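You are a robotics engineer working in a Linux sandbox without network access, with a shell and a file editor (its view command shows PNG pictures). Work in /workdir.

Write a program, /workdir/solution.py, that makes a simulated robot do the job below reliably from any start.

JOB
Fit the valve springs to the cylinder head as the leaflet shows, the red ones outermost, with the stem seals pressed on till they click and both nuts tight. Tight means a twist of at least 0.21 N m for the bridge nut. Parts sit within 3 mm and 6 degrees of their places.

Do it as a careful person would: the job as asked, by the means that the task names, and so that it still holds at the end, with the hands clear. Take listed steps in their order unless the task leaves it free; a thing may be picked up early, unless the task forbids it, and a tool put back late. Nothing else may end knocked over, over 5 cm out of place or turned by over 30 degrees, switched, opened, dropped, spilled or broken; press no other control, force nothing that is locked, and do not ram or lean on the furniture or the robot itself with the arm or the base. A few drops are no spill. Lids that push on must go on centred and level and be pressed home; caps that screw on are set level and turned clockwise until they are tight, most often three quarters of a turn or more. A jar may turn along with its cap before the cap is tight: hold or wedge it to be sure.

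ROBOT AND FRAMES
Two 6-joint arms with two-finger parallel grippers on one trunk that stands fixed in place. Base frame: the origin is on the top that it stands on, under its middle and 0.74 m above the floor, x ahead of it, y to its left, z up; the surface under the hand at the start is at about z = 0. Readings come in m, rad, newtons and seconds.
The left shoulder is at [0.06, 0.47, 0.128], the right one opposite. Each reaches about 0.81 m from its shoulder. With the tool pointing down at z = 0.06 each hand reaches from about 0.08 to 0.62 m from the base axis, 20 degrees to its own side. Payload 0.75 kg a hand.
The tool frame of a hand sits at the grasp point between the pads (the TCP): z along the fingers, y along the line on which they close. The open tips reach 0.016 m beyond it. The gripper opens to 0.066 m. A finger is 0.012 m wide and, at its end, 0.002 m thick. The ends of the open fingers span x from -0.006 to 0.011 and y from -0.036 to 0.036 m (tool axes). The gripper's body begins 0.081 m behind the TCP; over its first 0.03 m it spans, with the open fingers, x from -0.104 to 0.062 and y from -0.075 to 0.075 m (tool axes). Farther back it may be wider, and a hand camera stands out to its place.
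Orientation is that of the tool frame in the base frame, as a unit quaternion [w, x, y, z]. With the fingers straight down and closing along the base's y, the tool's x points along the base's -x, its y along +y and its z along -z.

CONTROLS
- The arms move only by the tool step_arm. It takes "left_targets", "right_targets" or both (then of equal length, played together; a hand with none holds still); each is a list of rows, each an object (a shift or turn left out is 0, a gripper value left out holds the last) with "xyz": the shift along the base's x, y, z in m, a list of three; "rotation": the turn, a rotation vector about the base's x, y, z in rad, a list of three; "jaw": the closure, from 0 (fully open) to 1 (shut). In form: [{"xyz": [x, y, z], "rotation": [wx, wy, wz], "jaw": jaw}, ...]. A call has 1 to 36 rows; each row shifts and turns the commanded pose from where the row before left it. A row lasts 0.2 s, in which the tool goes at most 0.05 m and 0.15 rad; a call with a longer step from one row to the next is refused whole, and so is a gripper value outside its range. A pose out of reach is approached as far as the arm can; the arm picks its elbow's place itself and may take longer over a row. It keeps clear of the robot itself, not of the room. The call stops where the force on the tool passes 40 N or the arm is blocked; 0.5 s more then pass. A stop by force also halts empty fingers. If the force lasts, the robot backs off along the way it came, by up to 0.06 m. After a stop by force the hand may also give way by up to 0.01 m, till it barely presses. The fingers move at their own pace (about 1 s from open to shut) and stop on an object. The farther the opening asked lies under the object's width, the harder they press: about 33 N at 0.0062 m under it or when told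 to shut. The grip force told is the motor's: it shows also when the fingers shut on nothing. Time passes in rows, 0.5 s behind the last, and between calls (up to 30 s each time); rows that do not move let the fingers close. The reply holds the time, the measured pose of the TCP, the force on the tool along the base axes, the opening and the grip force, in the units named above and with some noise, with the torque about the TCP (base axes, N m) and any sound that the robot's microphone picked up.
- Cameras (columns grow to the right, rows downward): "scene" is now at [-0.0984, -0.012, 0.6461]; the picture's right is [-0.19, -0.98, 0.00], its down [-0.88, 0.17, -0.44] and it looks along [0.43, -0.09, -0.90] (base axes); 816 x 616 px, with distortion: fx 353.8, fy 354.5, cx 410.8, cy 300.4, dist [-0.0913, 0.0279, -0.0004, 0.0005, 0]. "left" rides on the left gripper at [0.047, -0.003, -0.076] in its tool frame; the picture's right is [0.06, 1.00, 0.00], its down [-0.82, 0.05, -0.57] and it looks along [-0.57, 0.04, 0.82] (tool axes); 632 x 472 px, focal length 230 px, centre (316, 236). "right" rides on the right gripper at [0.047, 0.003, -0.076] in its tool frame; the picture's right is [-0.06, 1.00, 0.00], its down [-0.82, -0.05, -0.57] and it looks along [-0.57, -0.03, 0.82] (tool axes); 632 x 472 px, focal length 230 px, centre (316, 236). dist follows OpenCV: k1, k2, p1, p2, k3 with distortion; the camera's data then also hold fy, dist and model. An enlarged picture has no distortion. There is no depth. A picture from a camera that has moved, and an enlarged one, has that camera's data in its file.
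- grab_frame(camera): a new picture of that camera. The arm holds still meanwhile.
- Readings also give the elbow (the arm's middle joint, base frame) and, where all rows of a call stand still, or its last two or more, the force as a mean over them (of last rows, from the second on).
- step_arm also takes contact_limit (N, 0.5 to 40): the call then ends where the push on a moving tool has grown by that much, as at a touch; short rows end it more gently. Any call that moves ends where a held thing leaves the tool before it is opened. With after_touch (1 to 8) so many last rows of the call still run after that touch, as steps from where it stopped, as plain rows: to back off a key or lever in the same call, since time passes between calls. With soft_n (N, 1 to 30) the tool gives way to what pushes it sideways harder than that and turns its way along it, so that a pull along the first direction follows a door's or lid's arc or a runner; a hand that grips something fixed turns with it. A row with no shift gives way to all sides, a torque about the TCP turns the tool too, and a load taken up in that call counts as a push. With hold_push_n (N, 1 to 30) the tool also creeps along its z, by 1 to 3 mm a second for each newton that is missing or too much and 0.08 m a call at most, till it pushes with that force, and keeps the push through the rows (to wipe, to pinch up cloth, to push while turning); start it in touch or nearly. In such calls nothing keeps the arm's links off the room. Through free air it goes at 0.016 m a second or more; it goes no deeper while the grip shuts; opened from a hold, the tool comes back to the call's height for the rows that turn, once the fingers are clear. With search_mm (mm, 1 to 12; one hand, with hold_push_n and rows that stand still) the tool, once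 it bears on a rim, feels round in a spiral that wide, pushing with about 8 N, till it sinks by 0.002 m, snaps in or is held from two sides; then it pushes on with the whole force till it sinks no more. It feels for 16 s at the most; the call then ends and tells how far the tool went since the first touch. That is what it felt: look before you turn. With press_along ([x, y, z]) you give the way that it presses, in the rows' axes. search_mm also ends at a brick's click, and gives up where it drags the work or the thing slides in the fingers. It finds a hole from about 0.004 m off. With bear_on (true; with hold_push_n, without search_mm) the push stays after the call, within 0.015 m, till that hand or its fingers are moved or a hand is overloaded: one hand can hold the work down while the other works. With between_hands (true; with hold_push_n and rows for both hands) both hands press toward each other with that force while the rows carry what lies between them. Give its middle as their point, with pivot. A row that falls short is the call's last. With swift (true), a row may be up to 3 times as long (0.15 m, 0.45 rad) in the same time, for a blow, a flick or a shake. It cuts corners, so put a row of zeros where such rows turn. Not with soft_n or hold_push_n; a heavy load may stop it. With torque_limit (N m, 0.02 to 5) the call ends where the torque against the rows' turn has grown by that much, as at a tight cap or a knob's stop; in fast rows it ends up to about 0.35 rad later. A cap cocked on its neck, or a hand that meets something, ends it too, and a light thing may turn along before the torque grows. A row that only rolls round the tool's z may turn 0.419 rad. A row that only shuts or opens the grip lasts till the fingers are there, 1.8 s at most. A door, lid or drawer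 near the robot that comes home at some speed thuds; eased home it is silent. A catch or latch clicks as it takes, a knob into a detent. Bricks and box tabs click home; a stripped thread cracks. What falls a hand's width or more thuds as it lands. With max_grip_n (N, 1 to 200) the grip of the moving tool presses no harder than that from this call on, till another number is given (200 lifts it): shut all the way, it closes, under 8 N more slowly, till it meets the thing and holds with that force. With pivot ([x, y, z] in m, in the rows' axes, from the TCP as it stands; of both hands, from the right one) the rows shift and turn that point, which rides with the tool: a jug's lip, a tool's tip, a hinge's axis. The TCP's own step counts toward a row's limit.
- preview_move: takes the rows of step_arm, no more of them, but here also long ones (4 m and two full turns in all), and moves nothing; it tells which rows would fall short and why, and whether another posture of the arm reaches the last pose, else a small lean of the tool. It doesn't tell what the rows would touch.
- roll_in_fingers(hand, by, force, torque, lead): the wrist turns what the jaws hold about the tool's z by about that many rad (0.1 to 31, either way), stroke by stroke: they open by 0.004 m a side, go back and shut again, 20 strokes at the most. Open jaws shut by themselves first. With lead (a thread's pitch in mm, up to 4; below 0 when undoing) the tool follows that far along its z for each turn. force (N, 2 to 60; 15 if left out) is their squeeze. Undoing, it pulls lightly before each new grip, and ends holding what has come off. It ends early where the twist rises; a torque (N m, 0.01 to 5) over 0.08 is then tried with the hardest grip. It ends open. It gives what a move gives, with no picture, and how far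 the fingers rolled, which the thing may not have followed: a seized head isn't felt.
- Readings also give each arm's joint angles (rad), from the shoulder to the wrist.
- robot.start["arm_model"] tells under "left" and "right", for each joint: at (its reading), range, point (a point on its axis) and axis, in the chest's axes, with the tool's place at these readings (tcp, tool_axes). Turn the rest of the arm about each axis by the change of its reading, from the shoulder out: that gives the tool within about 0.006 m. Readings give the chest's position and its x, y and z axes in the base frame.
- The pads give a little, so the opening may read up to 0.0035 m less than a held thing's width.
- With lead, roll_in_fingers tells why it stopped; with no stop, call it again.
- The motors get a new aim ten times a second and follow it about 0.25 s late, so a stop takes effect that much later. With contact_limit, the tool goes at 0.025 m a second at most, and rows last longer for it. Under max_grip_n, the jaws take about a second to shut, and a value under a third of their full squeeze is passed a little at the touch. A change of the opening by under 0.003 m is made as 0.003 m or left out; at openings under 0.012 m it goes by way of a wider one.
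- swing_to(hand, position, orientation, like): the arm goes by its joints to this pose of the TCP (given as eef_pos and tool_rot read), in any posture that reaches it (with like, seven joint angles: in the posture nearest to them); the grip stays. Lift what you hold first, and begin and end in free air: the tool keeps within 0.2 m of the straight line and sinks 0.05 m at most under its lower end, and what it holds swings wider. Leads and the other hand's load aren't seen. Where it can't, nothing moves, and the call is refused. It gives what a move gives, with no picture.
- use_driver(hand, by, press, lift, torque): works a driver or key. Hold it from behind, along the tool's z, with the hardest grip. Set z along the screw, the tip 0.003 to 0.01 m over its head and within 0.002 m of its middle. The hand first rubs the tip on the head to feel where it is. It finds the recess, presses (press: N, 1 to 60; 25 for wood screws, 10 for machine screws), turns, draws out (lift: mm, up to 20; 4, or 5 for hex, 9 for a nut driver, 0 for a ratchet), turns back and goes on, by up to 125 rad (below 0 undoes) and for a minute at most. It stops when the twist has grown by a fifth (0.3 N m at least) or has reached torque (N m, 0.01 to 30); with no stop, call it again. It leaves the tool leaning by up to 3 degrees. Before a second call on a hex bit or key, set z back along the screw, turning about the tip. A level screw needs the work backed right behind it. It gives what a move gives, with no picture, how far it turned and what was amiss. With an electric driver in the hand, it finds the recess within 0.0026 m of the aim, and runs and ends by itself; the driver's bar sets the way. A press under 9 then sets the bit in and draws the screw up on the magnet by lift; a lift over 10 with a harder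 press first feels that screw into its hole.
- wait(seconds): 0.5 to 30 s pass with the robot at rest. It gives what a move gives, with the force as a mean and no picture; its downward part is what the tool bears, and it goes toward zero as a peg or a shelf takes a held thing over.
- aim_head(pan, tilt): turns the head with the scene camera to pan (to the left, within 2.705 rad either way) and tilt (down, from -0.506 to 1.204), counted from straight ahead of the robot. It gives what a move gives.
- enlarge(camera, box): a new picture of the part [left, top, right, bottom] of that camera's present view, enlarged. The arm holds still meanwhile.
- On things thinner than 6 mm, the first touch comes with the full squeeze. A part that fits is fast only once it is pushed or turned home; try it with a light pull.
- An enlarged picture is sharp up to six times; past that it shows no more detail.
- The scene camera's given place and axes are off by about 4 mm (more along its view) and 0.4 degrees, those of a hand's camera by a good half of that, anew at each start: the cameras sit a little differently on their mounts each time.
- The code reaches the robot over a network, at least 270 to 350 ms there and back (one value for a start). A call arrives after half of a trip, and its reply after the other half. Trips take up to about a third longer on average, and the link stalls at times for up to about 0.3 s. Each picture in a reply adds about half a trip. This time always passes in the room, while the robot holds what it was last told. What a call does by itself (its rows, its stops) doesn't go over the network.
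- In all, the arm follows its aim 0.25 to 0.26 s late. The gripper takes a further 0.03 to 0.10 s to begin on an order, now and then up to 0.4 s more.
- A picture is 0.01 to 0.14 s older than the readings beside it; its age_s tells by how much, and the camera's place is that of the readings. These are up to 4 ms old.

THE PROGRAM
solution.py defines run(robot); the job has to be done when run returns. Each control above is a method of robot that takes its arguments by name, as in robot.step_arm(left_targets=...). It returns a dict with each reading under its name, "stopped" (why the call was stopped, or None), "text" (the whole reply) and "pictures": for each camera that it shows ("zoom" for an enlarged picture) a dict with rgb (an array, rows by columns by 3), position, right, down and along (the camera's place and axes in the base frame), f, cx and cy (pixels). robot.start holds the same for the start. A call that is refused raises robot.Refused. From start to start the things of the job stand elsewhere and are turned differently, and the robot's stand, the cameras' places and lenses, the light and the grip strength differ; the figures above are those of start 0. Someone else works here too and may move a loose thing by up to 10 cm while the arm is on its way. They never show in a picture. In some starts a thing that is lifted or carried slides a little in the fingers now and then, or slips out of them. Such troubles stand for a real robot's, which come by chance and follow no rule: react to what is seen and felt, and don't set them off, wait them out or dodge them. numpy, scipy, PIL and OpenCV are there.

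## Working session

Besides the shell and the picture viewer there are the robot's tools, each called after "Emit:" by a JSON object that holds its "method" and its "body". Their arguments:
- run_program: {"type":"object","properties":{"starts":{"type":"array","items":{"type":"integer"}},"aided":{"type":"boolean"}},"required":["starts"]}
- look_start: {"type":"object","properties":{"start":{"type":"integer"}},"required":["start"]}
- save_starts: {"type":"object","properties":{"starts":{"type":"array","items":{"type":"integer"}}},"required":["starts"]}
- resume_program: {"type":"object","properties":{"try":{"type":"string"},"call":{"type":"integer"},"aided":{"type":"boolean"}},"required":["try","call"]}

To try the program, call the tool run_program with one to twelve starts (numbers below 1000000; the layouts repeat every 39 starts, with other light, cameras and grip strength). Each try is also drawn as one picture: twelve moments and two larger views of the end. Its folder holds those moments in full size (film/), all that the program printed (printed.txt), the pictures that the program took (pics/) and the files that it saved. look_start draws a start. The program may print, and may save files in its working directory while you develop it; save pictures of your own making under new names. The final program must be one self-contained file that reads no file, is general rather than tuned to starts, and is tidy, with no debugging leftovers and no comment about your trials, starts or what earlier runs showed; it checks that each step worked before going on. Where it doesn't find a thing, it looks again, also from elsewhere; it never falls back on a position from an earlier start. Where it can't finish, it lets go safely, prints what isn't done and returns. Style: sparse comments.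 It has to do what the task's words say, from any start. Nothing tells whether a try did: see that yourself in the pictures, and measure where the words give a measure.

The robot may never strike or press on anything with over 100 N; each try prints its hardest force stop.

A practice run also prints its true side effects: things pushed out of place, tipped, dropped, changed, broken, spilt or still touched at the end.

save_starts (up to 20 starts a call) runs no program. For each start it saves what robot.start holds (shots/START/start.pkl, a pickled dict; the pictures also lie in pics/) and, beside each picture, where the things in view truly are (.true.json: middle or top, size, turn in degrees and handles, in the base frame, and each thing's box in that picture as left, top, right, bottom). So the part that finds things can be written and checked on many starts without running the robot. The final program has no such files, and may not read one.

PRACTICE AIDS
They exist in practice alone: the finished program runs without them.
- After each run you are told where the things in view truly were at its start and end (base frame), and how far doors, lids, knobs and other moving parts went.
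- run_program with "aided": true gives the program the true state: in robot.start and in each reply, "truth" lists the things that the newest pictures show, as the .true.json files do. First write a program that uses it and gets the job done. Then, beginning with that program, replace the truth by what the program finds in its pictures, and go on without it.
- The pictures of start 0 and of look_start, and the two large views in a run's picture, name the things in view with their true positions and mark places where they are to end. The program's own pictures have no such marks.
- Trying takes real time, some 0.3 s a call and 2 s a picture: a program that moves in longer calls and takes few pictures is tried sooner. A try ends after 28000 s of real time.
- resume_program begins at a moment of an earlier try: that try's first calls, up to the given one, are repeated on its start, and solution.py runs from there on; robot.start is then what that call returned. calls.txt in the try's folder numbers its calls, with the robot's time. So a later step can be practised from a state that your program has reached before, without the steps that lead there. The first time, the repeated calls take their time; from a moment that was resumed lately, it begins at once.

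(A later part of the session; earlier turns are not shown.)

```bash
cd /workdir && cat src/e_arm.py src/f_plan.py
```

```text
# ---------------------------------------------------------------- the arms

class Trouble(Exception):
    """A step that did not work and may be tried again."""


OPEN, TIP = 66 * MM, 15.8 * MM
LOWEST = np.array([-2.6, -1.5, 0.5, -2.4, 0.3, -2.85])
HIGHEST = np.array([2.6, 1.15, 2.8, 2.4, 2.1, 2.85])


def finger(back, across, out, half_width):
    """A point of the finger on the +y side: back from its tip, across and out from 0 to 1; in mm."""
    near, far = -1.5 - 0.36 * back, 8.5 + 0.19 * back + 0.9 * min(max(back - 44, 0), 11)
    inner, outer = 0.1 * back, min(1.6 + 0.467 * back, 27)
    return near + across * (far - near), half_width + inner + out * (outer - inner), TIP / MM - back


def fingers(width, backs=(0, 3, 7, 12, 18, 25, 34, 44, 56, 70, 85)):
    one = [finger(back, across, out, width / 2 / MM) for back in backs
           for across, out in ((0, 0), (1, 0), (0, 1), (0.5, 1), (1, 1), (0, 0.5), (1, 0.5))]
    return np.r_[one, np.multiply(one, (1, -1, 1))] * MM


def finger_edges(width):
    ends = [((0, 0, 0), (0, 1, 0)), ((1, 0, 0), (38, 0, 0)), ((1, 1, 1), (28, 1, 1)), ((1, 1, 0), (28, 1, 0))]
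    lines = np.array([[finger(*end, width / 2 / MM) for end in pair] for pair in ends])
    return Wire(np.r_[lines, lines * (1, -1, 1)], 1.5 * MM)


BODY = np.array([(x, y, -78) for x in (-30, 0, 32, 65) for y in (-78, -52, -26, 0, 26, 52, 78)]
                + [(x, y, -125) for x in (-30, 18, 65) for y in (-78, -26, 26, 78)]
                + [(x, y, z) for x in (-65, -107) for y in (-30, 0, 30) for z in (-102, -130, -160)]
                + [(x, y, z) for x, y in ((-45, 0), (45, 0), (0, -45), (0, 45)) for z in (-170, -220)]) * MM


def clearance(solids, poses, points):
    """For each pose, how near these points of the tool come to the solids or the table (up to 3 cm)."""
    cloud = carry(poses, points).astype(np.float32)
    gaps = np.minimum(cloud[..., 2] + MM, 0.03)
    for solid in solids:
        corners = solid.corners
        low, high = corners.min(0) - 0.03, corners.max(0) + 0.03
        near = (cloud[..., 2] < high[2]) & (cloud[..., 1] > low[1]) & (cloud[..., 1] < high[1]) \
            & (cloud[..., 0] > low[0]) & (cloud[..., 0] < high[0])
        gaps[near] = np.minimum(gaps[near], solid.gap(cloud[near]) + solid.loose * MM)
    return gaps.min(1)


def eased(count):
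    return (1 - np.cos(np.arange(1, count + 1) * np.pi / count)) / 2


class Arm:
    """Poses given to an arm and read from it are the tool's true ones, as far as the chart knows."""

    def __init__(self, robot, side, chart):
        self.robot, self.side, self.chart = robot, side, chart
        self.read(robot.start)
        self.lens = Shot.of(robot.start["pictures"][side])
        self.mount = self.told_mount = inv(forward(side, self.joints)) @ self.lens.pose
        self.aim = self.joints + self.lag(self.joints, 0)
        self.held = None

    def read(self, reply):
        w, x, y, z = reply[self.side + "_tool_rot"]
        self.joints = backward(self.side, frame(Rotation.from_quat((x, y, z, w)).as_matrix(), reply[self.side + "_eef_pos"]))
        self.width, self.force = reply[self.side + "_grip_width"], np.array(reply[self.side + "_wrist_force"])
        return reply

    @property
    def pose(self):
        return forward(self.side, self.joints + self.chart[self.side])

    @property
    def load(self):
        return Part(self.held.kind, self.pose @ self.held.pose)

    def lag(self, joints, sides):
        """How far the joints stay behind their aims: by their weight, and by friction on the side they came from."""
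        out = UPPER_ARM * np.sin(joints[..., 1:2] + UPPER_BEND) * np.eye(6)[1]
        return sides * (np.array([4.2, 6.5, 7.5, 2.3, 2, 3.8]) * 1e-3 + 0.026 * out) - 0.06 * out - (0, 0.008, 0.003, 0, 0, 0)

    def strain(self, poses):
        """0 for an easy posture, more near the arm's limits, infinite beyond them."""
        q = backward(self.side, poses) - self.chart[self.side]
        room = np.minimum(q - LOWEST, HIGHEST - q).min(-1)
        room = np.minimum(room, np.maximum(1.9 - abs(q[..., 5]), 1.45 - q[..., 4]))
        return np.where(room < 0, np.inf, (1 - room / 0.3).clip(0) ** 2)

    def rows(self, path):
        targets = np.r_[[self.joints] * 4, path - self.chart[self.side]]
        sides = ((targets[4:] - targets[:-4]) / 0.0015).clip(-1, 1)
        aims = targets[4:] + self.lag(targets[4:], sides)
        poses, rows = forward(self.side, np.r_[[self.aim], aims]), []
        for step in map(twist, poses[1:], poses):
            count = int(max(norm(step[:3]) / 0.048, norm(step[3:]) / 0.145)) + 1
            rows += [{"xyz": (step[:3] / count).tolist(), "rotation": (step[3:] / count).tolist()}] * count
        return rows, aims[-1], sides[-1]

    def step(self, rows, **options):
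        return self.read(self.robot.step_arm(**{self.side + "_targets": rows}, **options))

    def play(self, path, trust=1.0, **options):
        """Runs through the joint angles, a row each, then mends the idea of where the aim is; gives why it stopped."""
        rows, aim, sides = self.rows(path)
        for first in range(0, len(rows), 36):
            stopped = self.step(rows[first:first + 36], **options)["stopped"]
            if stopped:
                self.aim = self.joints + self.lag(self.joints, 0)
                return stopped
        least, most = (self.joints + self.lag(self.joints, np.where(abs(sides) < 1, end, sides)) for end in (-1, 1))
        self.aim = aim + trust * (aim.clip(least, most) - aim)

    def timed(self, path, pace):
        """The joint path, as rows that start and end gently and go at most about pace a row."""
        poses = forward(self.side, path)
        steps = np.array(list(map(twist, poses[1:], poses)))
        way = np.r_[0, np.cumsum(np.maximum(norm(steps[:, :3]) / pace, norm(steps[:, 3:]) / 0.14) + 1e-6)]
        ticks = eased(int(1.5 * way[-1]) + 2) * way[-1]
        return np.transpose([np.interp(ticks, way, column) for column in path.T])

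    def line(self, goal, pace=0.012):
        start = self.pose
        poses = np.array([twisted(start, twist(goal, start) * k / 8) for k in range(9)])
        return self.timed(backward(self.side, poses), pace)

    def go(self, path, trust=1.0, **options):
        stopped = self.play(path, trust, **options)
        if stopped:
            raise Trouble(f"the {self.side} arm was stopped: {stopped}")

    def slide(self, goal, pace=0.012, **options):
        self.go(self.line(self.drawn_in(goal), pace), **options)

    def drawn_in(self, poses):
        """The poses, moved level toward the shoulder as far as it takes to reach them."""
        wrist = poses[..., :3, 3] - poses[..., :3, 2] * HAND - SHOULDER[self.side]
        over = norm(wrist[..., :2]) - np.sqrt((0.599 ** 2 - wrist[..., 2] ** 2).clip(0.01))
        return shifted(poses, -unit(wrist * (1, 1, 0)) * over.clip(0)[..., None])

    def outline(self, width=None):
        points = [fingers(self.width if width is None else width), BODY]
        return np.vstack(points + ([self.held.hull] if self.held else []))

    def travel(self, goal, solids):
        """To the goal by way of the joints, and just high enough to clear the solids."""
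        ends = self.joints + self.chart[self.side], backward(self.side, goal)
        poses = forward(self.side, np.linspace(*ends, 41))
        lift, points = np.zeros(len(poses)), self.outline()
        for _ in range(30):
            short = (0.018 - clearance(solids, self.drawn_in(shifted(poses, lift[:, None] * UP)), points)).clip(0, 0.03)
            if short.max() < 2 * MM:
                break
            lift += short * 1.2
        lift = np.maximum(lift, ndimage.gaussian_filter1d(ndimage.maximum_filter1d(lift, 7), 1.5, mode="nearest"))
        legs = [shifted(poses[0], np.linspace(0, lift[0], 6)[:, None] * UP), shifted(poses, lift[:, None] * UP),
                shifted(poses[-1], np.linspace(lift[-1], 0, 6)[:, None] * UP)]
        self.go(np.vstack([self.timed(backward(self.side, self.drawn_in(leg)), pace)
                           for leg, pace, rise in zip(legs, (0.025, 0.042, 0.02), (lift[0], 1, lift[-1])) if rise > MM]))

    def settle(self, goal, point, within, height=1.5 * MM, tries=8):
        """Corrects until this point of the tool is that near to where the goal has it, sideways and in height."""
        for attempt in range(tries + 1):
            miss = carry(goal, point) - carry(self.pose, point)
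            if norm(miss[..., :2]).max() < within * (1 + 0.1 * attempt) and abs(miss[..., 2]).max() < height:
                return True
            if attempt < tries:
                self.go(self.line(goal), trust=0.6)
        return False

    def jaws(self, width, **options):
        self.step([{"jaw": float(np.clip(1 - width / OPEN, 0, 1))}], **options)

    def push(self, force, seconds):
        """Presses straight down; gives what was heard."""
        reply = self.step([{}] * round(seconds * 5), hold_push_n=float(force), press_along=[0, 0, -1])
        self.aim = self.joints + self.lag(self.joints, self.sides(-UP))
        return reply.get("heard") or ""

    def sides(self, way):
        """The way each joint turns when the tool goes this way."""
        return ((backward(self.side, shifted(self.pose, way * 0.005)) - backward(self.side, self.pose)) / 0.0015).clip(-1, 1)

    def rise(self, height, pace=0.012):
        goal = self.drawn_in(shifted(self.pose, UP * height))
        self.slide(goal, pace)
        if goal[2, 3] - self.pose[2, 3] > height / 3:
            self.slide(goal, pace)

    def look(self, points=None):
        """A picture from the hand, enlarged to these points if any are given."""
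        if points is None:
            picture = self.robot.grab_frame(camera=self.side)["pictures"][self.side]
        else:
            self.lens.pose = self.pose @ self.mount
            box = self.lens.box(points)
            picture = self.robot.enlarge(camera=self.side, box=box)["pictures"]["zoom"]
        shot = Shot.of(picture)
        self.joints = backward(self.side, shot.pose @ inv(self.told_mount))
        shot.pose = self.pose @ self.mount
        return shot

    def past_fingers(self, shot):
        """A copy of the picture in which the fingers are left out."""
        shot = shot.copy()
        for backs in ((0, 44), (44, 56, 80)):
            for points in np.split(carry(self.pose, fingers(self.width, backs)), 2):
                shot.hide(points, shot.f * 0.01)
        return shot

    def find_fingers(self):
        """Sets the camera's mount by where it shows the fingers."""
        self.jaws(0.036)
        shape = finger_edges(self.width)
        shot = self.look(carry(self.pose, shape.points * 1.2))
        ray = unit(self.pose[:3, 3] - shot.eye)
        view = shot.facing(self.pose[:3, 3], 0.35 * MM, 0.055)
        pose = sweep(view, shape, [shifted(self.pose, ray * d * MM) for d in range(-6, 7, 2)], 20)[0][1]
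        pose, _ = fit(shot, shape, frame(self.pose[:3, :3], pose[:3, 3]), (5, 3, 2, 2), spread(2 * MM, 0.003))
        note("fingers", self.side, agreement(shot, shape, pose), twist(pose, self.pose) * 1000)  #dev
        if agreement(shot, shape, pose) < 0.4:
            return False
        self.mount = inv(pose) @ shot.pose
        return True


# ---------------------------------------------------------------- choosing grips and places

REGRASP = 3.0
SPINS = frame(about(UP, np.arange(0, 360, 15) * DEG))
OVER = frame(about(EX, np.pi))


def held_at(rot, point, across, back):
    """The pose in the tool of a part turned so, whose given point lies that far back from the tips (mm)."""
    return frame(rot, np.array([across * MM, 0, TIP - back * MM]) - rot @ point)


def centred(kind, held):
    """The pose in the tool that the closing jaws give a part."""
    axis = held[:3, 0 if kind is BRIDGE else 2]
    square = axis * (EY if abs(axis[1]) > 0.7 else 1 - EY)
    return frame(shortest_turn(axis, square) @ held[:3, :3], held[:3, 3] * (1 - EY))


def padded(points):
    """The share of these points of the tool that lie well on the pads."""
    x, back = points[:, 0] / MM, (TIP - points[:, 2]) / MM
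    inside = np.min([back, 22 - back, x + 1.5 + 0.36 * back, 8.5 + 0.19 * back - x], axis=0)
    return (inside / 1.5).clip(0, 1).mean()


@cache
def grips(kind):
    """Ways to hold a part: its poses in the tool, the jaws' widths and what speaks against each."""
    found = []
    if kind is BRIDGE:
        for lean, along, back in itertools.product(range(-30, 31, 10), (-20, -10, 0, 10, 20), (0, 1.5, 3)):
            rot = DOWN @ about(EY, lean * DEG) @ about(UP, np.pi / 2)
            found.append((held_at(rot, EY * along * MM, 3.5, back), 34 * MM, abs(along) / 40 + (3 - back) / 4))
    else:
        low, high = kind.band
        line = np.linspace(low, high, 40)[:, None] * UP
        middles = [(low + high) / 2] + [end for end in (low + 7 * MM, high - 7 * MM) if kind.either_way]
        for lean, z, across, back in itertools.product(np.arange(-180, 180, 7.5), middles, (1, 3.5, 6), (1, 2.5, 4, 6, 8.5)):
            pose = held_at(DOWN @ about(EY, lean * DEG), UP * z, across, back)
            touch = padded(carry(pose, line)) * (high - low)
            if touch > 1.4 * MM:
                flaw = 1.5 * (1 - min(touch / min(high - low, 9 * MM), 1)) ** 2 + 0.1 / back
                flaw += across / 15 if kind is NUT else abs(across - 3.5) / 15
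                found.append((pose, 2 * kind.radius, flaw))
        for side, across, back in itertools.product((-1, 1), (1, 3.5, 6), (-3, 0, 3)):
            found.append((held_at(about(EX, side * np.pi / 2), 0 * UP, across, back), 2 * kind.top, 1 - back / 10 + abs(across - 3.5) / 15))
    return tuple(np.array(column) for column in zip(*found))


def likenesses(kind):
    """The turns that leave a part looking the same."""
    spins = SPINS[::12] if kind is BRIDGE else SPINS
    return np.r_[spins, spins @ OVER] if kind.either_way else spins


def trouble(arm, tools, width, solids, rise=0.015):
    """What speaks against each of these poses of the tool: its lean, the arm's posture, too little room."""
    lean = np.arccos((-tools[:, 2, 2]).clip(-1, 1))
    cost = np.where(lean < 57 * DEG, (lean / (60 * DEG)) ** 2, np.inf)
    ok = np.isfinite(cost)
    if arm and ok.any():
        cost[ok] += np.maximum(arm.strain(tools[ok]), arm.strain(shifted(tools[ok], UP * rise)))
    for points, obstacles, wanted in ((fingers(width, (0,)), [], 2 * MM), (fingers(width), solids, 3.5 * MM), (BODY, solids, 10 * MM)):
        ok = np.isfinite(cost)
        if ok.any():
            short = (1 - clearance(obstacles, tools[ok], points) / wanted).clip(0)
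            cost[ok] += np.where(short < 1.4, 2 * short ** 2, np.inf)
    return cost


def best_turns(arm, parts, held, widths, solids, rise=0.015):
    """For each way of holding, the least trouble over these poses of the part, and that pose of the tool."""
    tools = parts[None] @ inv(held)[:, None]
    costs = np.zeros(tools.shape[:2])
    for width in set(widths):
        rows = widths == width
        costs[rows] = trouble(arm, tools[rows].reshape(-1, 4, 4), width + 5 * MM, solids, rise).reshape(-1, len(parts))
    if arm:
        ok = np.isfinite(costs)
        costs[ok] += 0.08 * abs(backward(arm.side, tools[ok])[:, 5]) ** 2
    return costs.min(1), tools[np.arange(len(tools)), costs.argmin(1)]


def fitting(arm, kind, held, widths, seat, solids):
    """The trouble of fitting a part so held straight into its seat, and the tool's pose there."""
    costs, tools = best_turns(arm, seat @ likenesses(kind), held, widths, solids, kind.entry - kind.seat + 8 * MM)
    if kind is NUT:
        costs[(held[:, 2, 2] > -np.cos(5 * DEG)) | (abs(held[:, 0, 3]) > 3.2 * MM)] = np.inf
    return costs, tools


def resting(kind, tilt, yaws, spot):
    """Poses of a part that rests on the table with its axis at this angle from upright."""
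    rot = about(EY, tilt * DEG)
    spins = SPINS if 0 < tilt < 180 else SPINS[:1]
    poses = frame(about(UP, yaws), np.r_[spot, -(kind.hull @ rot[2]).min()])[:, None] @ frame(rot) @ spins
    return poses.reshape(-1, 4, 4)


def squared(part):
    """The part's pose with its y level, so that some of its turns hold the jaws level."""
    if part.kind is BRIDGE:
        return part.pose
    axis = part.pose[:3, 2]
    tilt = angle(axis, UP)
    nearest = round(tilt / (np.pi / 2)) * np.pi / 2
    tilt = nearest if abs(tilt - nearest) < 6 * DEG else tilt
    return frame(about(UP, np.arctan2(axis[1], axis[0]) * (np.sin(tilt) > 0.01)) @ about(EY, tilt), part.middle)


def choose_grip(arm, part, seat, solids, reluctance):
    """The trouble, the tool's pose and the jaws' width of the grip that gets the part furthest."""
    kind = part.kind
    held, widths, flaws = grips(kind)
    costs, tools = best_turns(arm, squared(part) @ likenesses(kind), held, widths, solids)
    costs += flaws
    leans = np.round(held[:, [0, 2], 2] @ (1, 1j) + held[:, 1, 2] * 3, 2)
    few = np.concatenate([rows[costs[rows].argsort()[:4]] for rows in (np.flatnonzero(leans == lean) for lean in set(leans))])
    few = few[np.isfinite(costs[few])]
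    if not len(few):
        return np.inf, None, None
    onward = [fitting(arm, kind, held[few], widths[few], seat, solids)[0]]
    for tilt, regrasps in kind.rests.items():
        rests = resting(kind, tilt, np.zeros(1), (0, 0))
        rests = np.r_[rests, rests @ OVER] if kind.either_way else rests
        onward.append(best_turns(None, rests, held[few], widths[few], [])[0] + REGRASP * regrasps + reluctance)
    total = costs[few] + np.min(onward, axis=0)
    best = few[total.argmin()]
    note("  grip", kind.name, "tilt %.0f" % (angle(part.pose[:3, 2], UP) / DEG), "lean %.0f" % (angle(tools[best, :3, 2], -UP) / DEG), held[best, :3, 3] * 1000, "cost %.1f" % costs[best], np.array(onward)[:, total.argmin()].round(1))  #dev
    return total.min(), tools[best], widths[best]


def choose_rest(arm, heir, solids):
    """Where to set the held part down, so that the heir can then get it furthest; gives the tool's pose."""
    held, kind = arm.held, arm.held.kind
    spots = np.array(list(itertools.product(np.arange(0.07, 0.4, 0.02), np.arange(-0.4, 0.41, 0.02), [0.01])))
    room = np.min([solid.gap(spots) for solid in solids], axis=0) - kind.size
    away = np.array([norm((spots - SHOULDER[a.side])[:, :2]) for a in (arm, heir)])
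    spots = spots[(room.clip(None, 0.07) - 0.3 * abs(away - 0.35).max(0)).argsort()[::-1][:24:2]]
    yaws, options = np.arange(0, 360, 30) * DEG, [(np.inf, None)]
    for (tilt, regrasps), spot in itertools.product(kind.rests.items(), spots):
        if min(cost for cost, _ in options) < REGRASP * regrasps:
            break
        poses = resting(kind, tilt, yaws, spot[:2]).reshape(len(yaws), -1, 4, 4)
        leans = [0] if tilt < 90 else [-45, 45] if tilt == 90 else [-135, 135]
        tools = poses[:, ::12, None] @ inv(np.array([held_at(DOWN @ about(EY, lean * DEG), 0 * UP, 3.5, 0) for lean in leans]))
        tools = tools if tilt >= 90 else resting(kind, 0, yaws, spot[:2]) @ frame(DOWN, UP * TIP)
        later = trouble(heir, tools.reshape(-1, 4, 4), 2 * kind.radius + 0.01, solids).reshape(len(yaws), -1).min(1)
        later = later if tilt == 90 or kind is BRIDGE else later.min()
        tools = (np.concatenate([poses, poses @ OVER], 1) if kind.either_way else poses) @ inv(held.pose)
        tools = tools[np.arange(len(yaws)), tools[:, :, 2, 2].argmin(1)]
        costs = trouble(arm, tools, arm.width + 0.01, solids) + later + REGRASP * regrasps
        costs += 0.08 * backward(arm.side, tools)[:, 5] ** 2
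        costs[clearance(solids, shifted(tools @ held.pose, UP * 0.008), kind.hull) < 0.007] = np.inf
        options.append((costs.min(), tools[costs.argmin()]))
    cost, tool = min(options, key=lambda option: option[0])
    note("  rest cost %.1f" % cost, tool is not None and (Part(kind, tool @ held.pose), "lean %.0f" % (angle(tool[:3, 2], -UP) / DEG)))  #dev
    return tool


def viewpoints(arm, part, solids):
    """Poses from which the hand's camera sees the part well, the best first."""
    poses = np.array([frame(rot, part.middle - rot @ (across, 0, back))
                      for back, across in ((0.06, -0.03), (0.085, -0.035), (0.12, -0.03), (0.17, 0))
                      for lean in ((0, 0, 0), (0, 0.4, 0), (0, -0.4, 0))
                      for rot in about(UP, np.arange(0, 360, 20) * DEG) @ turn(lean) @ DOWN])
    cost = arm.strain(poses) + 10 * norm(poses[:, :3, 3] - part.middle) + 4 * (1 + poses[:, 2, 2])
    cost += 0.15 * backward(arm.side, poses)[:, 5] ** 2
    cost[clearance(solids, poses, arm.outline(OPEN)) < 0.012] = np.inf
    poses, cost = poses[np.isfinite(cost)], cost[np.isfinite(cost)]
    cost += 4 * hidden(part, (poses @ arm.mount)[:, :3, 3], solids)
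    return poses[cost.argsort()]


def hidden(part, eyes, solids):
    """For each eye, the share of the part that the solids hide."""
    points = part.middle + 0.7 * (part.hull[::len(part.hull) // 12] - part.middle)
    rays = points[None, :, None] + unit(eyes[:, None] - points)[:, :, None] * np.linspace(0.006, 0.11, 22)[:, None]
    near = [solid for solid in solids if solid.gap(part.middle) < 0.12]
    return (gap_to(near, rays).min(-1) < 0).mean(1)
```

```bash
cd /workdir && cat src/g_bench.py src/h_job.py
```

```text
# ---------------------------------------------------------------- keeping track of the table

def around(point, radius):
    return point + directions(20) * radius


def with_guesses(shot, part):
    return [part.pose] + [frame(rot, part.middle) for rot in part.kind.guesses(unit(part.middle - shot.eye))]


class Bench:
    """What is known of the table, and the ways of looking at it."""

    def __init__(self, robot):
        self.robot, self.chart = robot, Chart()
        self.arms = [Arm(robot, side, self.chart) for side in SHOULDER]
        self.loose, self.fitted, self.lost = [], [], 0.3 * EX

    def seat(self, kind, y):
        return self.chart.place(HEAD) @ frame(pos=(0, y * MM, kind.seat))

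    def parts(self):
        return self.loose + [Part(kind, self.seat(kind, y)) for kind, y in self.fitted]

    def solids(self, but=None):
        return self.chart.solids() + [part.solid for part in self.parts() if part is not but]

    def nearest_arm(self, point):
        return min(self.arms, key=lambda arm: norm(point - SHOULDER[arm.side]))

    def park(self, arm):
        goal = frame(DOWN, SHOULDER[arm.side] + (0.19, 0, 0.17))
        if norm(twist(goal, arm.pose)[:3]) > 0.05:
            arm.travel(goal, self.solids())

    def travel(self, arm, goal, but=None):
        for other in self.arms:
            if other is not arm:
                self.park(other)
        arm.travel(goal, self.solids(but))

    def overlook(self, arm, point, height, aside=0.0):
        """Brings the hand's camera over a point."""
        out = point - SHOULDER[arm.side]
        rot = about(UP, np.arctan2(out[1], out[0]) + aside) @ DOWN
        self.travel(arm, arm.drawn_in(frame(rot, point + rot[:, 0] * 0.3 * height + UP * height)))

    def overview(self):
        """The table as the head's camera shows it, with the fixtures entered in the chart."""
        for arm in self.arms:
            self.park(arm)
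        self.robot.aim_head(pan=0.0, tilt=0.95)
        lens = Shot.of(self.robot.grab_frame(camera="scene")["pictures"]["scene"])
        boxes = [lens.box(carry(lens.pose, [(a - 0.28, b - 0.21, 1), (a + 0.28, b + 0.21, 1)]))
                 for a, b in itertools.product((-0.74, -0.25, 0.25, 0.74), (-0.06, 0.35))]
        view = from_above([Shot.of(self.robot.enlarge(camera="scene", box=box)["pictures"]["zoom"]) for box in boxes], 0.5 * MM)
        self.scene = view.pose
        for fixture, middle in ((HEAD, (0.28, 0)), (BOARDS[0], (0.3, 0.29)), (BOARDS[1], (0.3, -0.32)), (LEAFLET, (0.48, 0))):
            view.pose = self.scene_pose()
            merit, pose = locate(view, fixture, middle, 0.16)
            note("overview", fixture.name, "%.2f" % merit, pose[:2, 3], "%.1f" % (heading(pose) / DEG))  #dev
            moved = fixture not in self.chart.known or norm(twist(pose, self.chart.place(fixture))[:3]) > 0.012
            if merit > 0.3 and moved:
                self.chart.enter(fixture, pose)
                if fixture is not LEAFLET:
                    seen = fit(view.scaled(0.7 * MM), fixture.shape, pose, (3, 2, 1.5, 1.5), spread(0.01, 0.008))
                    self.chart.learn(fixture, self.scene_pose, *seen)
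        return view

    def scene_pose(self):
        return twisted(self.scene, self.chart["scene"])

    def search(self, view, kinds, spare=0):
        """Adds to the loose parts those of these kinds that a view from above shows and that are still missing."""
        coarse = view.scaled(1.2 * MM)
        coarse.clear = coarse.covered(standing((300, 680, 0), 330).corners)
        for solid in ROBOT + [solid.at(self.chart.place(LEAFLET)) for solid in LEAFLET.solids]:
            coarse.hide(solid.corners)
        for solid in HEAD.solids[2 * (spare > 0):]:
            coarse.hide(solid.at(self.chart.place(HEAD)).corners)
        for part in self.parts():
            coarse.hide(part.hull, 4)
        for kind in kinds:
            if kind is RETAINER:
                for peg in BOARDS[0].solids[1:]:
                    coarse.hide(peg.at(self.chart.place(BOARDS[0])).corners)
            missing = kind.count - sum(part.kind is kind for part in self.parts())
            found = lying_about(view, coarse, kind, self.solids(), max(missing, 0) + spare)
            for part in found: note("  found", part)  #dev
            self.loose = found + self.loose

    def views(self, near):
        """Views from above: the head's camera's first, then the hands', beginning near a point."""
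        yield self.overview()
        spots = np.array(list(itertools.product((0.13, 0.29, 0.45), np.arange(-0.5, 0.51, 1 / 6), [0])))
        for spot in spots[norm(spots - near).argsort()]:
            arm = self.nearest_arm(spot)
            if 0.2 < norm(spot - SHOULDER[arm.side]) < 0.65:
                arm.jaws(OPEN)
                self.overlook(arm, spot, 0.13 + 0.04 * (abs(spot[1]) < 0.2))
                yield from_above([arm.past_fingers(arm.look())], 0.6 * MM)

    def arm_for(self, part, seat):
        """Of the arms that reach the part, the one nearest to its seat."""
        arm = self.nearest_arm(seat[:3, 3])
        return arm if norm((part.middle - SHOULDER[arm.side])[:2]) < 0.54 else self.nearest_arm(part.middle)

    def find(self, kind, seat):
        """A loose part of this kind that was seen from close by, and the arm to take it with."""
        views = None
        while True:
            for part in [part for part in self.loose if part.kind is kind]:
                arm = self.arm_for(part, seat)
                if part in self.loose and self.examine(arm, part):
                    return arm, part
                self.forget(part)
                if views is None:
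                    break
            views = views or self.views(self.lost)
            view = next(views, None)
            if view is None:
                raise Trouble(f"no {kind.name} is to be found")
            self.search(view, [kind], spare=1)

    def forget(self, part):
        self.loose = [other for other in self.loose if other is not part]
        self.lost = part.middle

    def sight(self, arm, shot, fixture=HEAD):
        """Mends the chart, and the picture's place, by what the picture shows of a fixture."""
        view, place = arm.past_fingers(shot), self.chart.place(fixture)
        for part in self.parts() + ([arm.load] if arm.held else []):
            view.hide(part.hull, 2 * MM * shot.f / norm(part.middle - shot.eye))
        if fixture is not HEAD:
            view.hide(HEAD.solids[0].at(self.chart.place(HEAD)).corners)
        coarse, k = view.scaled(MM), shot.f * MM / shot.eye[2]
        ray = unit(place[:3, 3] - shot.eye)
        wide = [twisted(place, np.r_[ray * depth * MM, ray * roll * DEG]) for depth in (-6, 0, 6) for roll in range(-8, 9, 2)]
        for poses, span in (([place], 0.03), (wide, 0.14)):
            pose = sweep(coarse, fixture.shape, poses, int(span * coarse.f), 0.8)[0][1]
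            pose, _ = fit(coarse, fixture.shape, pose, (4, 3, 3, 2), spread(0.01, 0.04))
            pose, information = fit(view, fixture.shape, pose, (2 * k, 1 + k, 2, 1.5), spread(0.01, 0.04))
            merit = agreement(view, fixture.shape, pose, 1.2 + 0.3 * k)
            trusted = len(poses) == 1 and norm(twist(pose, place)[:3]) < 0.006
            note("  sight", fixture.name, "%.2f" % merit, span, twist(pose, place) * np.repeat((1e3, 1 / DEG), 3))  #dev
            draw("sight", view, fixture.shape, pose)  #dev
            if merit > (0.3 if trusted else 0.42):
                self.chart.loosen(arm.side)
                self.chart.learn(fixture, lambda: arm.pose @ arm.mount, pose, information)
                shot.pose = arm.pose @ arm.mount
                return True
            if fixture is not HEAD:
                break
        return False

    def calibrate(self, arm):
        """Finds the fingers and the cylinder head in the hand's pictures."""
        found = sighted = 0
        for aside, height in ((0, 0.14), (0.7, 0.11), (-0.7, 0.12), (0.3, 0.18), (-0.3, 0.1)):
            self.overlook(arm, self.seat(SEAL, 40 * np.sign(SHOULDER[arm.side][1]))[:3, 3], height, aside)
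            found = found or arm.find_fingers()
            sighted += self.sight(arm, arm.look())
            note("  offsets", self.chart[arm.side] / DEG, self.chart[HEAD], self.chart["scene"])  #dev
            if found and sighted >= 3:
                return
        raise Trouble(f"the {arm.side} hand's camera does not show the cylinder head")

    def examine(self, arm, part):
        """Looks closely at a loose part and at those beside it, from elsewhere too if in doubt."""
        eyes, seen = [], []
        for _ in range(3):
            goal = next((goal for goal in viewpoints(arm, part, self.solids(part))
                         if all(norm((goal @ arm.mount)[:3, 3] - eye) > 0.06 for eye in eyes)), None)
            if goal is None:
                break
            arm.jaws(0.05)
            self.travel(arm, goal)
            wide = arm.look()
            for fixture in self.chart.known:
                if fixture is not LEAFLET and norm(self.chart.place(fixture)[:3, 3] - part.middle) < 0.2:
                    self.sight(arm, wide, fixture)
            for other in self.loose:
                if other is not part and norm(other.middle - part.middle) < 0.06 + other.kind.size and not eyes:
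                    self.recheck(arm.past_fingers(wide), other, [other.pose], 0.01, SURE)
            shot = arm.past_fingers(arm.look(around(part.middle, part.kind.size + 0.024)))
            eyes.append(shot.eye)
            if not self.recheck(shot, part, with_guesses(shot, part), 0.022, 1.5 * LIKELY):
                if not seen:
                    break
            elif part.merit > SURE or any(part.kind.alike(part.pose, pose) and norm(pose[:3, 3] - part.middle) < 4 * MM for pose in seen):
                self.loose = [other for other in self.loose if other is part or norm(other.middle - part.middle) > 0.006]
                return True
            else:
                seen.append(part.pose)
        return False

    def recheck(self, shot, part, poses, span, least):
        keep("recheck", shot, part, poses, span, self.solids(part))  #dev
        seen = recognise(shot, part.kind, poses, span, self.solids(part), 8)
        note("  recheck", seen, "moved", (seen.middle - part.middle) * 1e3)  #dev
        draw("part", shot, part.kind.detail, seen.pose, 2)  #dev
        if seen.merit > least:
            part.pose, part.merit = seen.pose, seen.merit
        return seen.merit > least

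    def check_load(self, arm):
        """Measures how the part sits in the fingers."""
        load, kind = arm.load, arm.held.kind
        shot = arm.past_fingers(arm.look(around(load.middle, kind.size + 0.008)))
        poses = [twisted(load.pose, np.r_[0 * UP, arm.pose[:3, 1] * a * DEG]) for a in sorted(range(-60, 61, 10), key=abs)]
        if not self.recheck(shot, load, poses, 0.008, LIKELY):
            arm.held, self.lost = None, load.middle
            raise Trouble(f"the {kind.name} is not in the hand")
        arm.held = Part(kind, inv(arm.pose) @ load.pose, load.merit)
        note("  held", arm.held.middle * 1e3, arm.held.pose[:3, 2], "width %.1f" % (arm.width * 1e3))  #dev


# ---------------------------------------------------------------- the job

STEPS = [(SEAL, STEMS[::-1]), (RED, STEMS[::-3]), (BLUE, STEMS[2:0:-1]), (RETAINER, STEMS), (BRIDGE, (0,)), (NUT, STUDS)]


class Job(Bench):

    def prepare(self):
        view = self.overview()
        for arm in self.arms[::-1]:
            self.calibrate(arm)
        view.pose = self.scene_pose()
        self.search(view, (BRIDGE, RED, BLUE, SEAL, NUT, RETAINER))

    def take(self, arm, part, seat, reluctance):
        """Picks a part up."""
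        kind, solids = part.kind, self.solids(part)
        lying = Part(kind, shifted(part.pose, rested(part, solids, np.arange(-6, 6.1, 0.25)[:, None] * MM * UP, 3 * MM)))
        cost, tool, width = choose_grip(arm, lying, seat, solids, reluctance)
        if not np.isfinite(cost):
            raise Trouble(f"there is no room to grip the {kind.name}")
        offset = shifted(tool, -lying.middle)
        ahead = shifted(offset, -offset[:3, 2] * (kind.top + 0.008))
        lifts = np.arange(0, 0.08, 0.004)[:, None] * UP
        lift = lifts[(clearance(solids, shifted(ahead, lying.middle + lifts), fingers(width + 0.012)) > 0.007).argmax()]
        arm.jaws(width + 0.012)
        self.travel(arm, shifted(ahead, part.middle + lift))
        shot = arm.past_fingers(arm.look(around(part.middle, kind.size + 0.012)))
        if not self.recheck(shot, part, [part.pose], 0.012, LIKELY):
            raise Trouble(f"the {kind.name} is gone")
        arm.settle(shifted(ahead, part.middle + lift), UP * TIP, 1.5 * MM, 4 * MM, 3)
        if lift.any():
            arm.settle(shifted(ahead, part.middle), UP * TIP, 1.5 * MM, 3 * MM, 3)
        arm.settle(shifted(offset, part.middle), UP * TIP, 1 * MM, 0.8 * MM, 3)
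        note("  miss", twist(shifted(offset, part.middle), arm.pose) * 1e3)  #dev
        arm.jaws(0)
        note("  closed %.1f" % (arm.width * 1e3), "force", arm.force)  #dev
        self.loose.remove(part)
        arm.held = Part(kind, centred(kind, inv(arm.pose) @ part.pose))
        arm.rise(0.03, 0.008)
        self.check_load(arm)

    def aimed(self, arm, rot, y, height):
        """The tool's pose, turned about like rot, that holds its part true and that far over its seat."""
        held, seat = arm.held, self.seat(arm.held.kind, y)
        axis = rot @ held.pose[:3, 2]
        rot = shortest_turn(axis * np.sign(axis[2]), UP) @ rot
        if held.kind is BRIDGE:
            axis = rot @ held.pose[:3, 1]
            rot = shortest_turn(axis * np.sign(axis @ seat[:3, 1]), seat[:3, 1]) @ rot
        return frame(rot, seat[:3, 3] + UP * height - rot @ held.middle)

    def hover(self, arm, rot, y):
        """Brings the held part just over its stem or stud."""
        kind = arm.held.kind
        entry = kind.entry - kind.seat
        self.travel(arm, self.aimed(arm, rot, y, entry + 0.018))
        for height, within in ((0.004, 1 * MM), (0.003, 0.5 * MM)):
            if not self.sight(arm, arm.look()):
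                raise Trouble("the cylinder head is not where it was")
            self.check_load(arm)
            arm.settle(self.aimed(arm, rot, y, entry + height), arm.held.middle, within)

    def let_go(self, arm):
        part = arm.load
        arm.jaws(arm.width + 0.012)
        arm.held = None
        arm.rise(0.035, 0.008)
        return part

    def put_down(self, arm, heir):
        """Sets the held part on the table, for another grip."""
        tool = choose_rest(arm, heir, self.solids())
        if tool is None:
            raise Trouble(f"there is no place to put the {arm.held.kind.name} down")
        self.travel(arm, shifted(tool, UP * 0.022))
        self.check_load(arm)
        arm.slide(shifted(tool, UP * (0.005 - (tool @ arm.held.pose @ np.c_[arm.held.kind.hull, np.ones(len(arm.held.kind.hull))].T)[2].min())), 0.005)
        arm.push(1.5, 1.6)
        self.loose.insert(0, self.let_go(arm))

    def over_seat(self, part, y):
        """How far a part is from its seat: sideways, in height and in its tilt."""
        seat = self.seat(part.kind, y)
        axis = part.pose[:3, 2] * (np.sign(part.pose[2, 2]) if part.kind.either_way else 1)
        off = part.middle - seat[:3, 3]
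        note("  over seat", off * 1e3, "tilt %.1f" % (angle(axis, UP) / DEG))  #dev
        return norm(off[:2]), off[2], angle(axis, UP)

    def lower(self, arm, rot, y, height):
        """Lets the held part down its stem or stud."""
        for _ in range(2):
            arm.slide(self.aimed(arm, rot, y, height), 0.003)
            if self.over_seat(arm.load, y)[1] < height + 3 * MM:
                return
        raise Trouble(f"the {arm.held.kind.name} is caught on its way down")

    def insert(self, arm, rot, y):
        """Sets the held part in its place; a seal is pressed on."""
        kind = arm.held.kind
        self.hover(arm, rot, y)
        checkpoint(self, "hover_%s%d" % (kind.name[:3], y), rot=rot, y=y)  #dev
        for height in {SEAL: (19, 6), RETAINER: (1,), BRIDGE: (15, 1), NUT: (13,)}.get(kind, (11, 1)):
            self.lower(arm, rot, y, height * MM)
        self.sight(arm, arm.look())
        self.check_load(arm)
        aside, height, _ = self.over_seat(arm.load, y)
        if aside > 3.5 * MM or (height > kind.entry - kind.seat - 1.5 * MM and kind is not NUT):
            raise Trouble(f"the {kind.name} has not gone on")
        if kind is SEAL:
            self.clicked = "snap" in arm.push(26, 2.4)
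            self.clicked |= "snap" in arm.push(1, 2.4)
        else:
            arm.push(2, 1)
        if kind is NUT:
            checkpoint(self, "nut%d" % y, rot=rot, y=y)  #dev
            raise SystemError
        self.let_go(arm)

    def inspect(self, arm, kind, y):
        """The part that is on this stem or stud, if one is."""
        self.sight(arm, arm.look())
        part = Part(kind, self.seat(kind, y))
        shot = arm.past_fingers(arm.look(around(part.middle, kind.size + 0.012)))
        return part if self.recheck(shot, part, [part.pose], 0.01, LIKELY) else None

    def press_on(self, y):
        """Presses a seal that sits on its guide home with the fingertips, either side of the stem."""
        arm = self.nearest_arm(self.seat(SEAL, y)[:3, 3])
        held = held_at(DOWN, UP * SEAL.top, 3.5, 0)
        costs, tools = best_turns(arm, self.seat(SEAL, y) @ SPINS, held[None], np.array([0.004]), self.solids())
        arm.jaws(0.02)
        self.travel(arm, shifted(tools[0], UP * 0.04))
        for force in (26, 30):
            self.sight(arm, arm.look())
            goal = frame(tools[0, :3, :3], self.seat(SEAL, y)[:3, 3] - tools[0, :3, :3] @ held[:3, 3])
            arm.slide(shifted(goal, UP * 0.014), 0.005)
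            arm.jaws(0.0085)
            arm.settle(shifted(goal, UP * 0.012), UP * TIP, 0.7 * MM, 2 * MM)
            heard = arm.push(force, 3) + arm.push(1, 2.4)
            arm.rise(0.04)
            arm.jaws(0.02)
            if "snap" in heard:
                return True
        return False

    def confirm(self, arm, kind, y):
        """Makes sure that the part is home."""
        part = self.inspect(arm, kind, y)
        truth(kind.name, self.seat(kind, y)[:3, 3])  #dev
        if part is None:
            self.lost = self.seat(kind, y)[:3, 3]
            raise Trouble(f"the {kind.name} is not in its place")
        aside, height, tilt = self.over_seat(part, y)
        if kind is SEAL and aside < 3 * MM and height < 0.012:
            if not self.clicked and not self.press_on(y):
                raise Trouble("the seal has not clicked")
        elif aside > 2 * MM or abs(height) > 2 * MM or tilt > 5 * DEG:
            self.loose.insert(0, part)
            raise Trouble(f"the {kind.name} is not home")
        self.fitted.append((kind, y))

    def advance(self, kind, y, reluctance):
        """Gets a part of this kind into its place, or a grip nearer to that."""
        seat = self.seat(kind, y)
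        arm = next((arm for arm in self.arms if arm.held), None)
        if arm is None:
            arm, part = self.find(kind, seat)
            self.take(arm, part, seat, reluctance)
        costs, tools = fitting(arm, kind, arm.held.pose[None], np.array([arm.width]), seat, self.solids())
        note("  fitting cost %.1f" % costs[0], "lean %.0f" % (angle(tools[0, :3, 2], -UP) / DEG))  #dev
        if costs[0] < REGRASP + reluctance:
            self.insert(arm, tools[0, :3, :3], y)
            self.confirm(arm, kind, y)
        else:
            self.put_down(arm, self.nearest_arm(seat[:3, 3]))

    def work(self):
        for kind, places in STEPS:
            for y in places:
                for attempt in itertools.count():
                    if (kind, y) in self.fitted:
                        break
                    if attempt == 8:
                        raise Trouble(f"a {kind.name} could not be fitted")
                    note("#####", kind.name, y, "attempt", attempt)  #dev
                    checkpoint(self, "%s%d_%d" % (kind.name[:3], y, attempt))  #dev
                    try:
                        self.advance(kind, y, 0.7 * attempt)
                    except Trouble as trouble:
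                        note("TROUBLE", trouble)  #dev
                        for arm in self.arms:
                            if arm.pose[2, 3] < 0.2:
                                arm.rise(0.03)
            self.loose = [part for part in self.loose if part.kind is not kind]


def run(robot):
    job = Job(robot)
    job.prepare()
    job.work()
```

```bash
cd /workdir && cat src/z_dev.py build.py replay.py exp/e4.py; cat sm.sh lv.sh; ls runs | tail -30; du -sh runs
```

```text
# ================================================================ development wrapper
import io, os, pickle, time, traceback
np.set_printoptions(precision=2, suppress=True, linewidth=200)
Part.__repr__ = lambda p: "%s %.2f [%.1f %.1f %.1f] t%.0f" % (p.kind.name, p.merit, *p.middle * 1e3, angle(p.pose[:3, 2], UP) / DEG)
_LOG = open("log.txt", "w", buffering=1)
_D = {"n": 0, "clock": 0, "t0": time.time(), "calls": [], "truth": [], "k": 0}
_NAMED = {k: v for k, v in dict(HEAD=HEAD, LEAFLET=LEAFLET, B0=BOARDS[0], B1=BOARDS[1], SEAL=SEAL, RED=RED, BLUE=BLUE, RETAINER=RETAINER, NUT=NUT, BRIDGE=BRIDGE).items()}


def note(*a):
    print("%4d %5.0f" % (_D["n"], _D["clock"]), *a, file=_LOG)


def truth(name, near):
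    c = [t for t in _D["truth"] if all(w in t["name"] for w in name.split()) and (name == "bridge") == (t["name"] == "spring bridge")]
    if c: t = min(c, key=lambda t: norm(t["centre"] - near)); note("  TRUTH", t["name"], t["centre"], "tilt", t["tilt"])


def draw(tag, shot, shape, pose, crop=None):
    os.makedirs("dr", exist_ok=True)
    _, px, _ = drawn(shot, shape, pose)
    im = np.ascontiguousarray(shot.rgb[..., ::-1]); ok = shot.sample(shot.clear, px)[0] > 0
    if crop:
        c = (px.max(0) + px.min(0)) / 2; h = max(np.ptp(px, axis=0) / [4 / 3, 1]) / 2 * 1.5; k = max(min(180 / h, 4), 0.5)
        M = np.array([[k, 0, 240 - k * c[0]], [0, k, 180 - k * c[1]]]); im = cv2.warpAffine(im, M, (480, 360), flags=cv2.INTER_CUBIC); px = px * k + M[:, 2]
    im = (255 * (im / 255.) ** 0.75).astype("u1")
    for u, o in zip(px, ok):
        if abs(u).max() < 5000: cv2.circle(im, tuple((u * 16).round().astype(int).tolist()), 6, (255, 0, 255) if o else (128, 128, 128), -1, cv2.LINE_AA, 4)
    _D["k"] += 1
    cv2.imwrite("dr/%04d_%03d_%s.jpg" % (_D["n"], _D["k"] % 1000, tag), im, [cv2.IMWRITE_JPEG_QUALITY, 88])


class _Robot:
    def __init__(s, robot):
        s.r, s.start, s.Refused = robot, robot.start, robot.Refused

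    def __getattr__(s, name):
        def call(**kw):
            _D["n"] += 1
            try:
                r = getattr(s.r, name)(**kw)
            except s.Refused as e:
                note("   REFUSED", name, e); raise
            _D["clock"] = r.get("clock", _D["clock"]); _D["last"] = r
            if "truth" in r: _D["truth"] = r["truth"]
            _D["calls"].append((_D["n"], name, kw, {k: v for k, v in r.items() if k != "pictures"}))
            if name in ("step_arm", "roll_in_fingers", "wait"):
                h = kw.get("hand") or ("left" if "left_targets" in kw else "right"); rows = kw.get(h + "_targets", [])
                opts = {k: v for k, v in kw.items() if "targets" not in k}
                d = np.sum([x.get("xyz", (0, 0, 0)) for x in rows], 0) * 1e3
                head = r["text"].split("clock")[0].strip().replace("\n", " ")
                tail = {k: v for k, v in r.items() if not k.startswith(("left", "right", "chest", "head ")) and k not in ("text", "pictures", "truth", "stopped", "clock", "stops so far")} or ""
                note("      >", name[:4], h[0], len(rows), np.round(d, 1), *[x["jaw"] for x in rows[:1] if "jaw" in x], opts or "", "pos", np.array(r[h + "_eef_pos"]) * 1e3, "F", np.array(r[h + "_wrist_force"]), "w %.1f" % (r[h + "_grip_width"] * 1e3), r["stopped"] or "", head[:300], tail)
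            return r
        return call


class _Pick(pickle.Pickler):
    def persistent_id(s, o):
        if isinstance(o, _Robot): return "robot"
        for k, v in _NAMED.items():
            if o is v: return k
        if isinstance(o, type) and o.__name__ in globals() and globals()[o.__name__] is o and o.__module__ == __name__: return "class:" + o.__name__


def checkpoint(job, name, **extra):
    with open("cp_%s.pkl" % name, "wb") as f: _Pick(f, 2).dump((job, _D["n"], extra))
    note("=== checkpoint", name, "call", _D["n"], "real %.0f" % (time.time() - _D["t0"]))


def keep(tag, shot, *rest):
    os.makedirs("keep", exist_ok=True); _D["k"] += 1
    with open("keep/%04d_%03d_%s.pkl" % (_D["n"], _D["k"] % 1000, tag), "wb") as f:
        _Pick(f, 2).dump((int(shot.rgb.sum(dtype=np.int64)), shot.f, shot.centre, shot.pose, cv2.imencode(".png", shot.clear)[1], _D["truth"], rest))


def restore(path, robot):
    class U(pickle.Unpickler):
        def persistent_load(s, k): return robot if k == "robot" else globals()[k[6:]] if k.startswith("class:") else _NAMED[k]
    job, _D["n"], extra = U(open(path, "rb")).load()
    return job, extra


_final_run = globals().get("run")


def run(robot):
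    try:
        (globals().get("experiment") or _final_run)(_Robot(robot))
    except Exception:
        note(traceback.format_exc()); print(traceback.format_exc()[-700:])
    finally:
        note("end real %.0f cpu %.0f" % (time.time() - _D["t0"], time.process_time()))
        pickle.dump(_D["calls"], open("calls.pkl", "wb"))
# build.py final | dev [exp.py] [NAME=value ...]
import sys,glob
src=''.join(open(f).read() for f in sorted(glob.glob('/workdir/src/[a-y]_*.py')))
if sys.argv[1]=='final':
    out=''.join(l for l in src.splitlines(True) if not l.rstrip().endswith('#dev'))
else:
    out=src+open('/workdir/src/z_dev.py').read()
    for a in sys.argv[2:]:
        out+='\n'+(open(a).read() if a.endswith('.py') else a+'\n')
compile(out,'solution.py','exec'); open('/workdir/solution.py','w').write(out); print(len(out.splitlines()),'lines')
# replay.py RUNGLOB [all] : re-runs the kept rechecks and compares with the truth
from dv import *
def nearest(truth,kind,p):
    c=[x for x in truth if all(w in x['name'] for w in kind.name.split())]
    return min(c,key=lambda x:norm(x['centre']-p)) if c else None
def one(f):
    shot,truth,part,poses,span,solids=kept(f); b=Bench.__new__(Bench); b.solids=lambda but=None:solids
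    old=part.pose; t=time.time(); got=[]
    globals()['note']=lambda *a:None
    import dv; dv.note=lambda *a:None; dv.draw=lambda tag,sh,shape,pose,c:got.append((sh,pose))
    b.recheck(shot,part,poses,span,-1); dt=time.time()-t
    tt=nearest(truth,part.kind,part.middle); tilt=angle(part.pose[:3,2],UP)/DEG
    if tt is None: return f,part,None,0,dt,got[-1],shot.f,None
    d=abs(tilt-tt['tilt']); d=min(d,abs(180-tilt-tt['tilt'])) if part.kind.either_way else d
    return f,part,(part.middle-tt['centre'])*1e3,d,dt,got[-1],shot.f,tt['tilt']
if __name__=='__main__':
    import multiprocessing as mp
    fs=sorted(glob.glob('runs/%s*/keep/*recheck.pkl'%sys.argv[1])); mode=sys.argv[2] if len(sys.argv)>2 else 'zoom'
    for r in set(f.split('/keep/')[0] for f in fs): index(r)
    fs=[f for f in fs if mode=='all' or (unp(f)[1]>260)==(mode=='zoom')]
    def job(f):
        f,part,e,d,dt,(sh,pose),ff,tt=one(f); bad=e is None or d>4 or abs(e[2])>2.5 or norm(e)>16
        im=show(sh.facing(pose[:3,3],part.kind.size/110,part.kind.size*1.4),[(part.kind.detail,pose)],1.3,dot=12,gamma=0.75) if bad or part.merit<SURE else None
        return f,repr(part),part.kind.name,part.merit,e,d,dt,ff,tt,bad,im
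    with mp.Pool(2) as P: R=P.map(job,fs,4)
    ims=[]; by={}
    for f,s,name,merit,e,d,dt,ff,tt,bad,im in R:
        if im is not None:
            print(len(ims),f[5:-12].replace('_start','/').replace('/keep',''),s,'true t',tt,'err',None if e is None else e.round(1),'f%.0f'%ff,'BAD' if bad else ''); cv2.putText(im,str(len(ims)),(4,16),0,0.6,(0,255,255),2); ims.append(im)
        if not bad: by.setdefault(name,[]).append((merit,*e,d,dt))
    for k,v in by.items(): v=np.array(v); print(k,len(v),'merit min %.2f med %.2f'%(v[:,0].min(),np.median(v[:,0])),'err',v[:,1:4].mean(0).round(1),v[:,1:4].std(0).round(1),'tilt %.1f max %.1f'%(v[:,4].mean(),v[:,4].max()),'%.1fs'%v[:,5].mean())
    if ims: mont(ims[:24],'tmp/m.png',6,300)
def experiment(robot):
    job, x = restore("/workdir/runs/016_start5/cp_nut113.pkl", robot); arm = job.arms[0]; y = x["y"]
    job.let_go(arm)
    def state():
        part = job.inspect(arm, NUT, y)
        note([(t["centre"], t["yaw"]) for t in _D["truth"] if "nut" in t["name"] and t["centre"][2] > 0.1], arm.pose[:3, 3] * 1e3)
        return job.over_seat(part, y)[1]
    height = state()
    def joints(height, roll):
        q = backward(arm.side, frame(DOWN, job.seat(NUT, y)[:3, 3] + UP * (height + TIP - 2.5 * MM)))
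        return np.r_[q[:5], roll]
    for stroke in range(8):
        arm.jaws(0.044)
        arm.go(arm.timed(np.linspace(arm.joints + job.chart[arm.side], joints(height + 0.002, -2.5), 9), 0.01))
        height = state()
        goal = forward(arm.side, joints(height, -2.5))
        arm.settle(goal, UP * TIP, 0.8 * MM, 2 * MM, 4)
        arm.jaws(0)
        note("closed", arm.width, twist(goal, arm.pose) * 1e3)
        stopped = arm.play(arm.timed(np.linspace(joints(height, -2.5), joints(height - 0.0018, 2.5), 9), 0.01), torque_limit=0.26)
        r = _D["last"]
        note("stopped", stopped, "q6", arm.joints[5], "torque", r["left_torque"], "grip", r["left_grip_force"], twist(goal, arm.pose)[:3] * 1e3, r.get("heard"))
        if stopped:
            r = robot.wait(seconds=0.5); note(r["left_torque"])
            if stroke and "again" in locals(): break
            again = 1
    arm.jaws(0.044); arm.rise(0.03); state()
#!/bin/bash
# sm.sh RUN_startK : condensed log
grep -E "#####|TROUBLE|TRUTH|  grip|rest cost|fitting cost|end real|REFUSED|Error|force stop|blocked|found" runs/$1/log.txt | cut -c1-${2:-150}
#!/bin/bash
# lv.sh RUN_startK lo hi [width]
awk -v a=$2 -v b=$3 '$1>=a && $1<=b' runs/$1/log.txt | grep -v checkpoint | sed -E "s/\(\{'stops so far.*//; s/'press_along': \[0, 0, -1\]//; s/ +/ /g; s/\[ /[/g" | cut -c1-${4:-170}
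010_start33
011_start0
011_start1
011_start10
011_start11
011_start2
011_start3
011_start4
011_start5
011_start6
011_start7
011_start8
011_start9
012_start1
012_start6
013_start10
013_start13
013_start2
013_start30
013_start31
013_start4
014_start1
014_start6
015_start1
016_start1
016_start5
016_start6
016_start8
017_start5
018_start5
1.7G	runs
```

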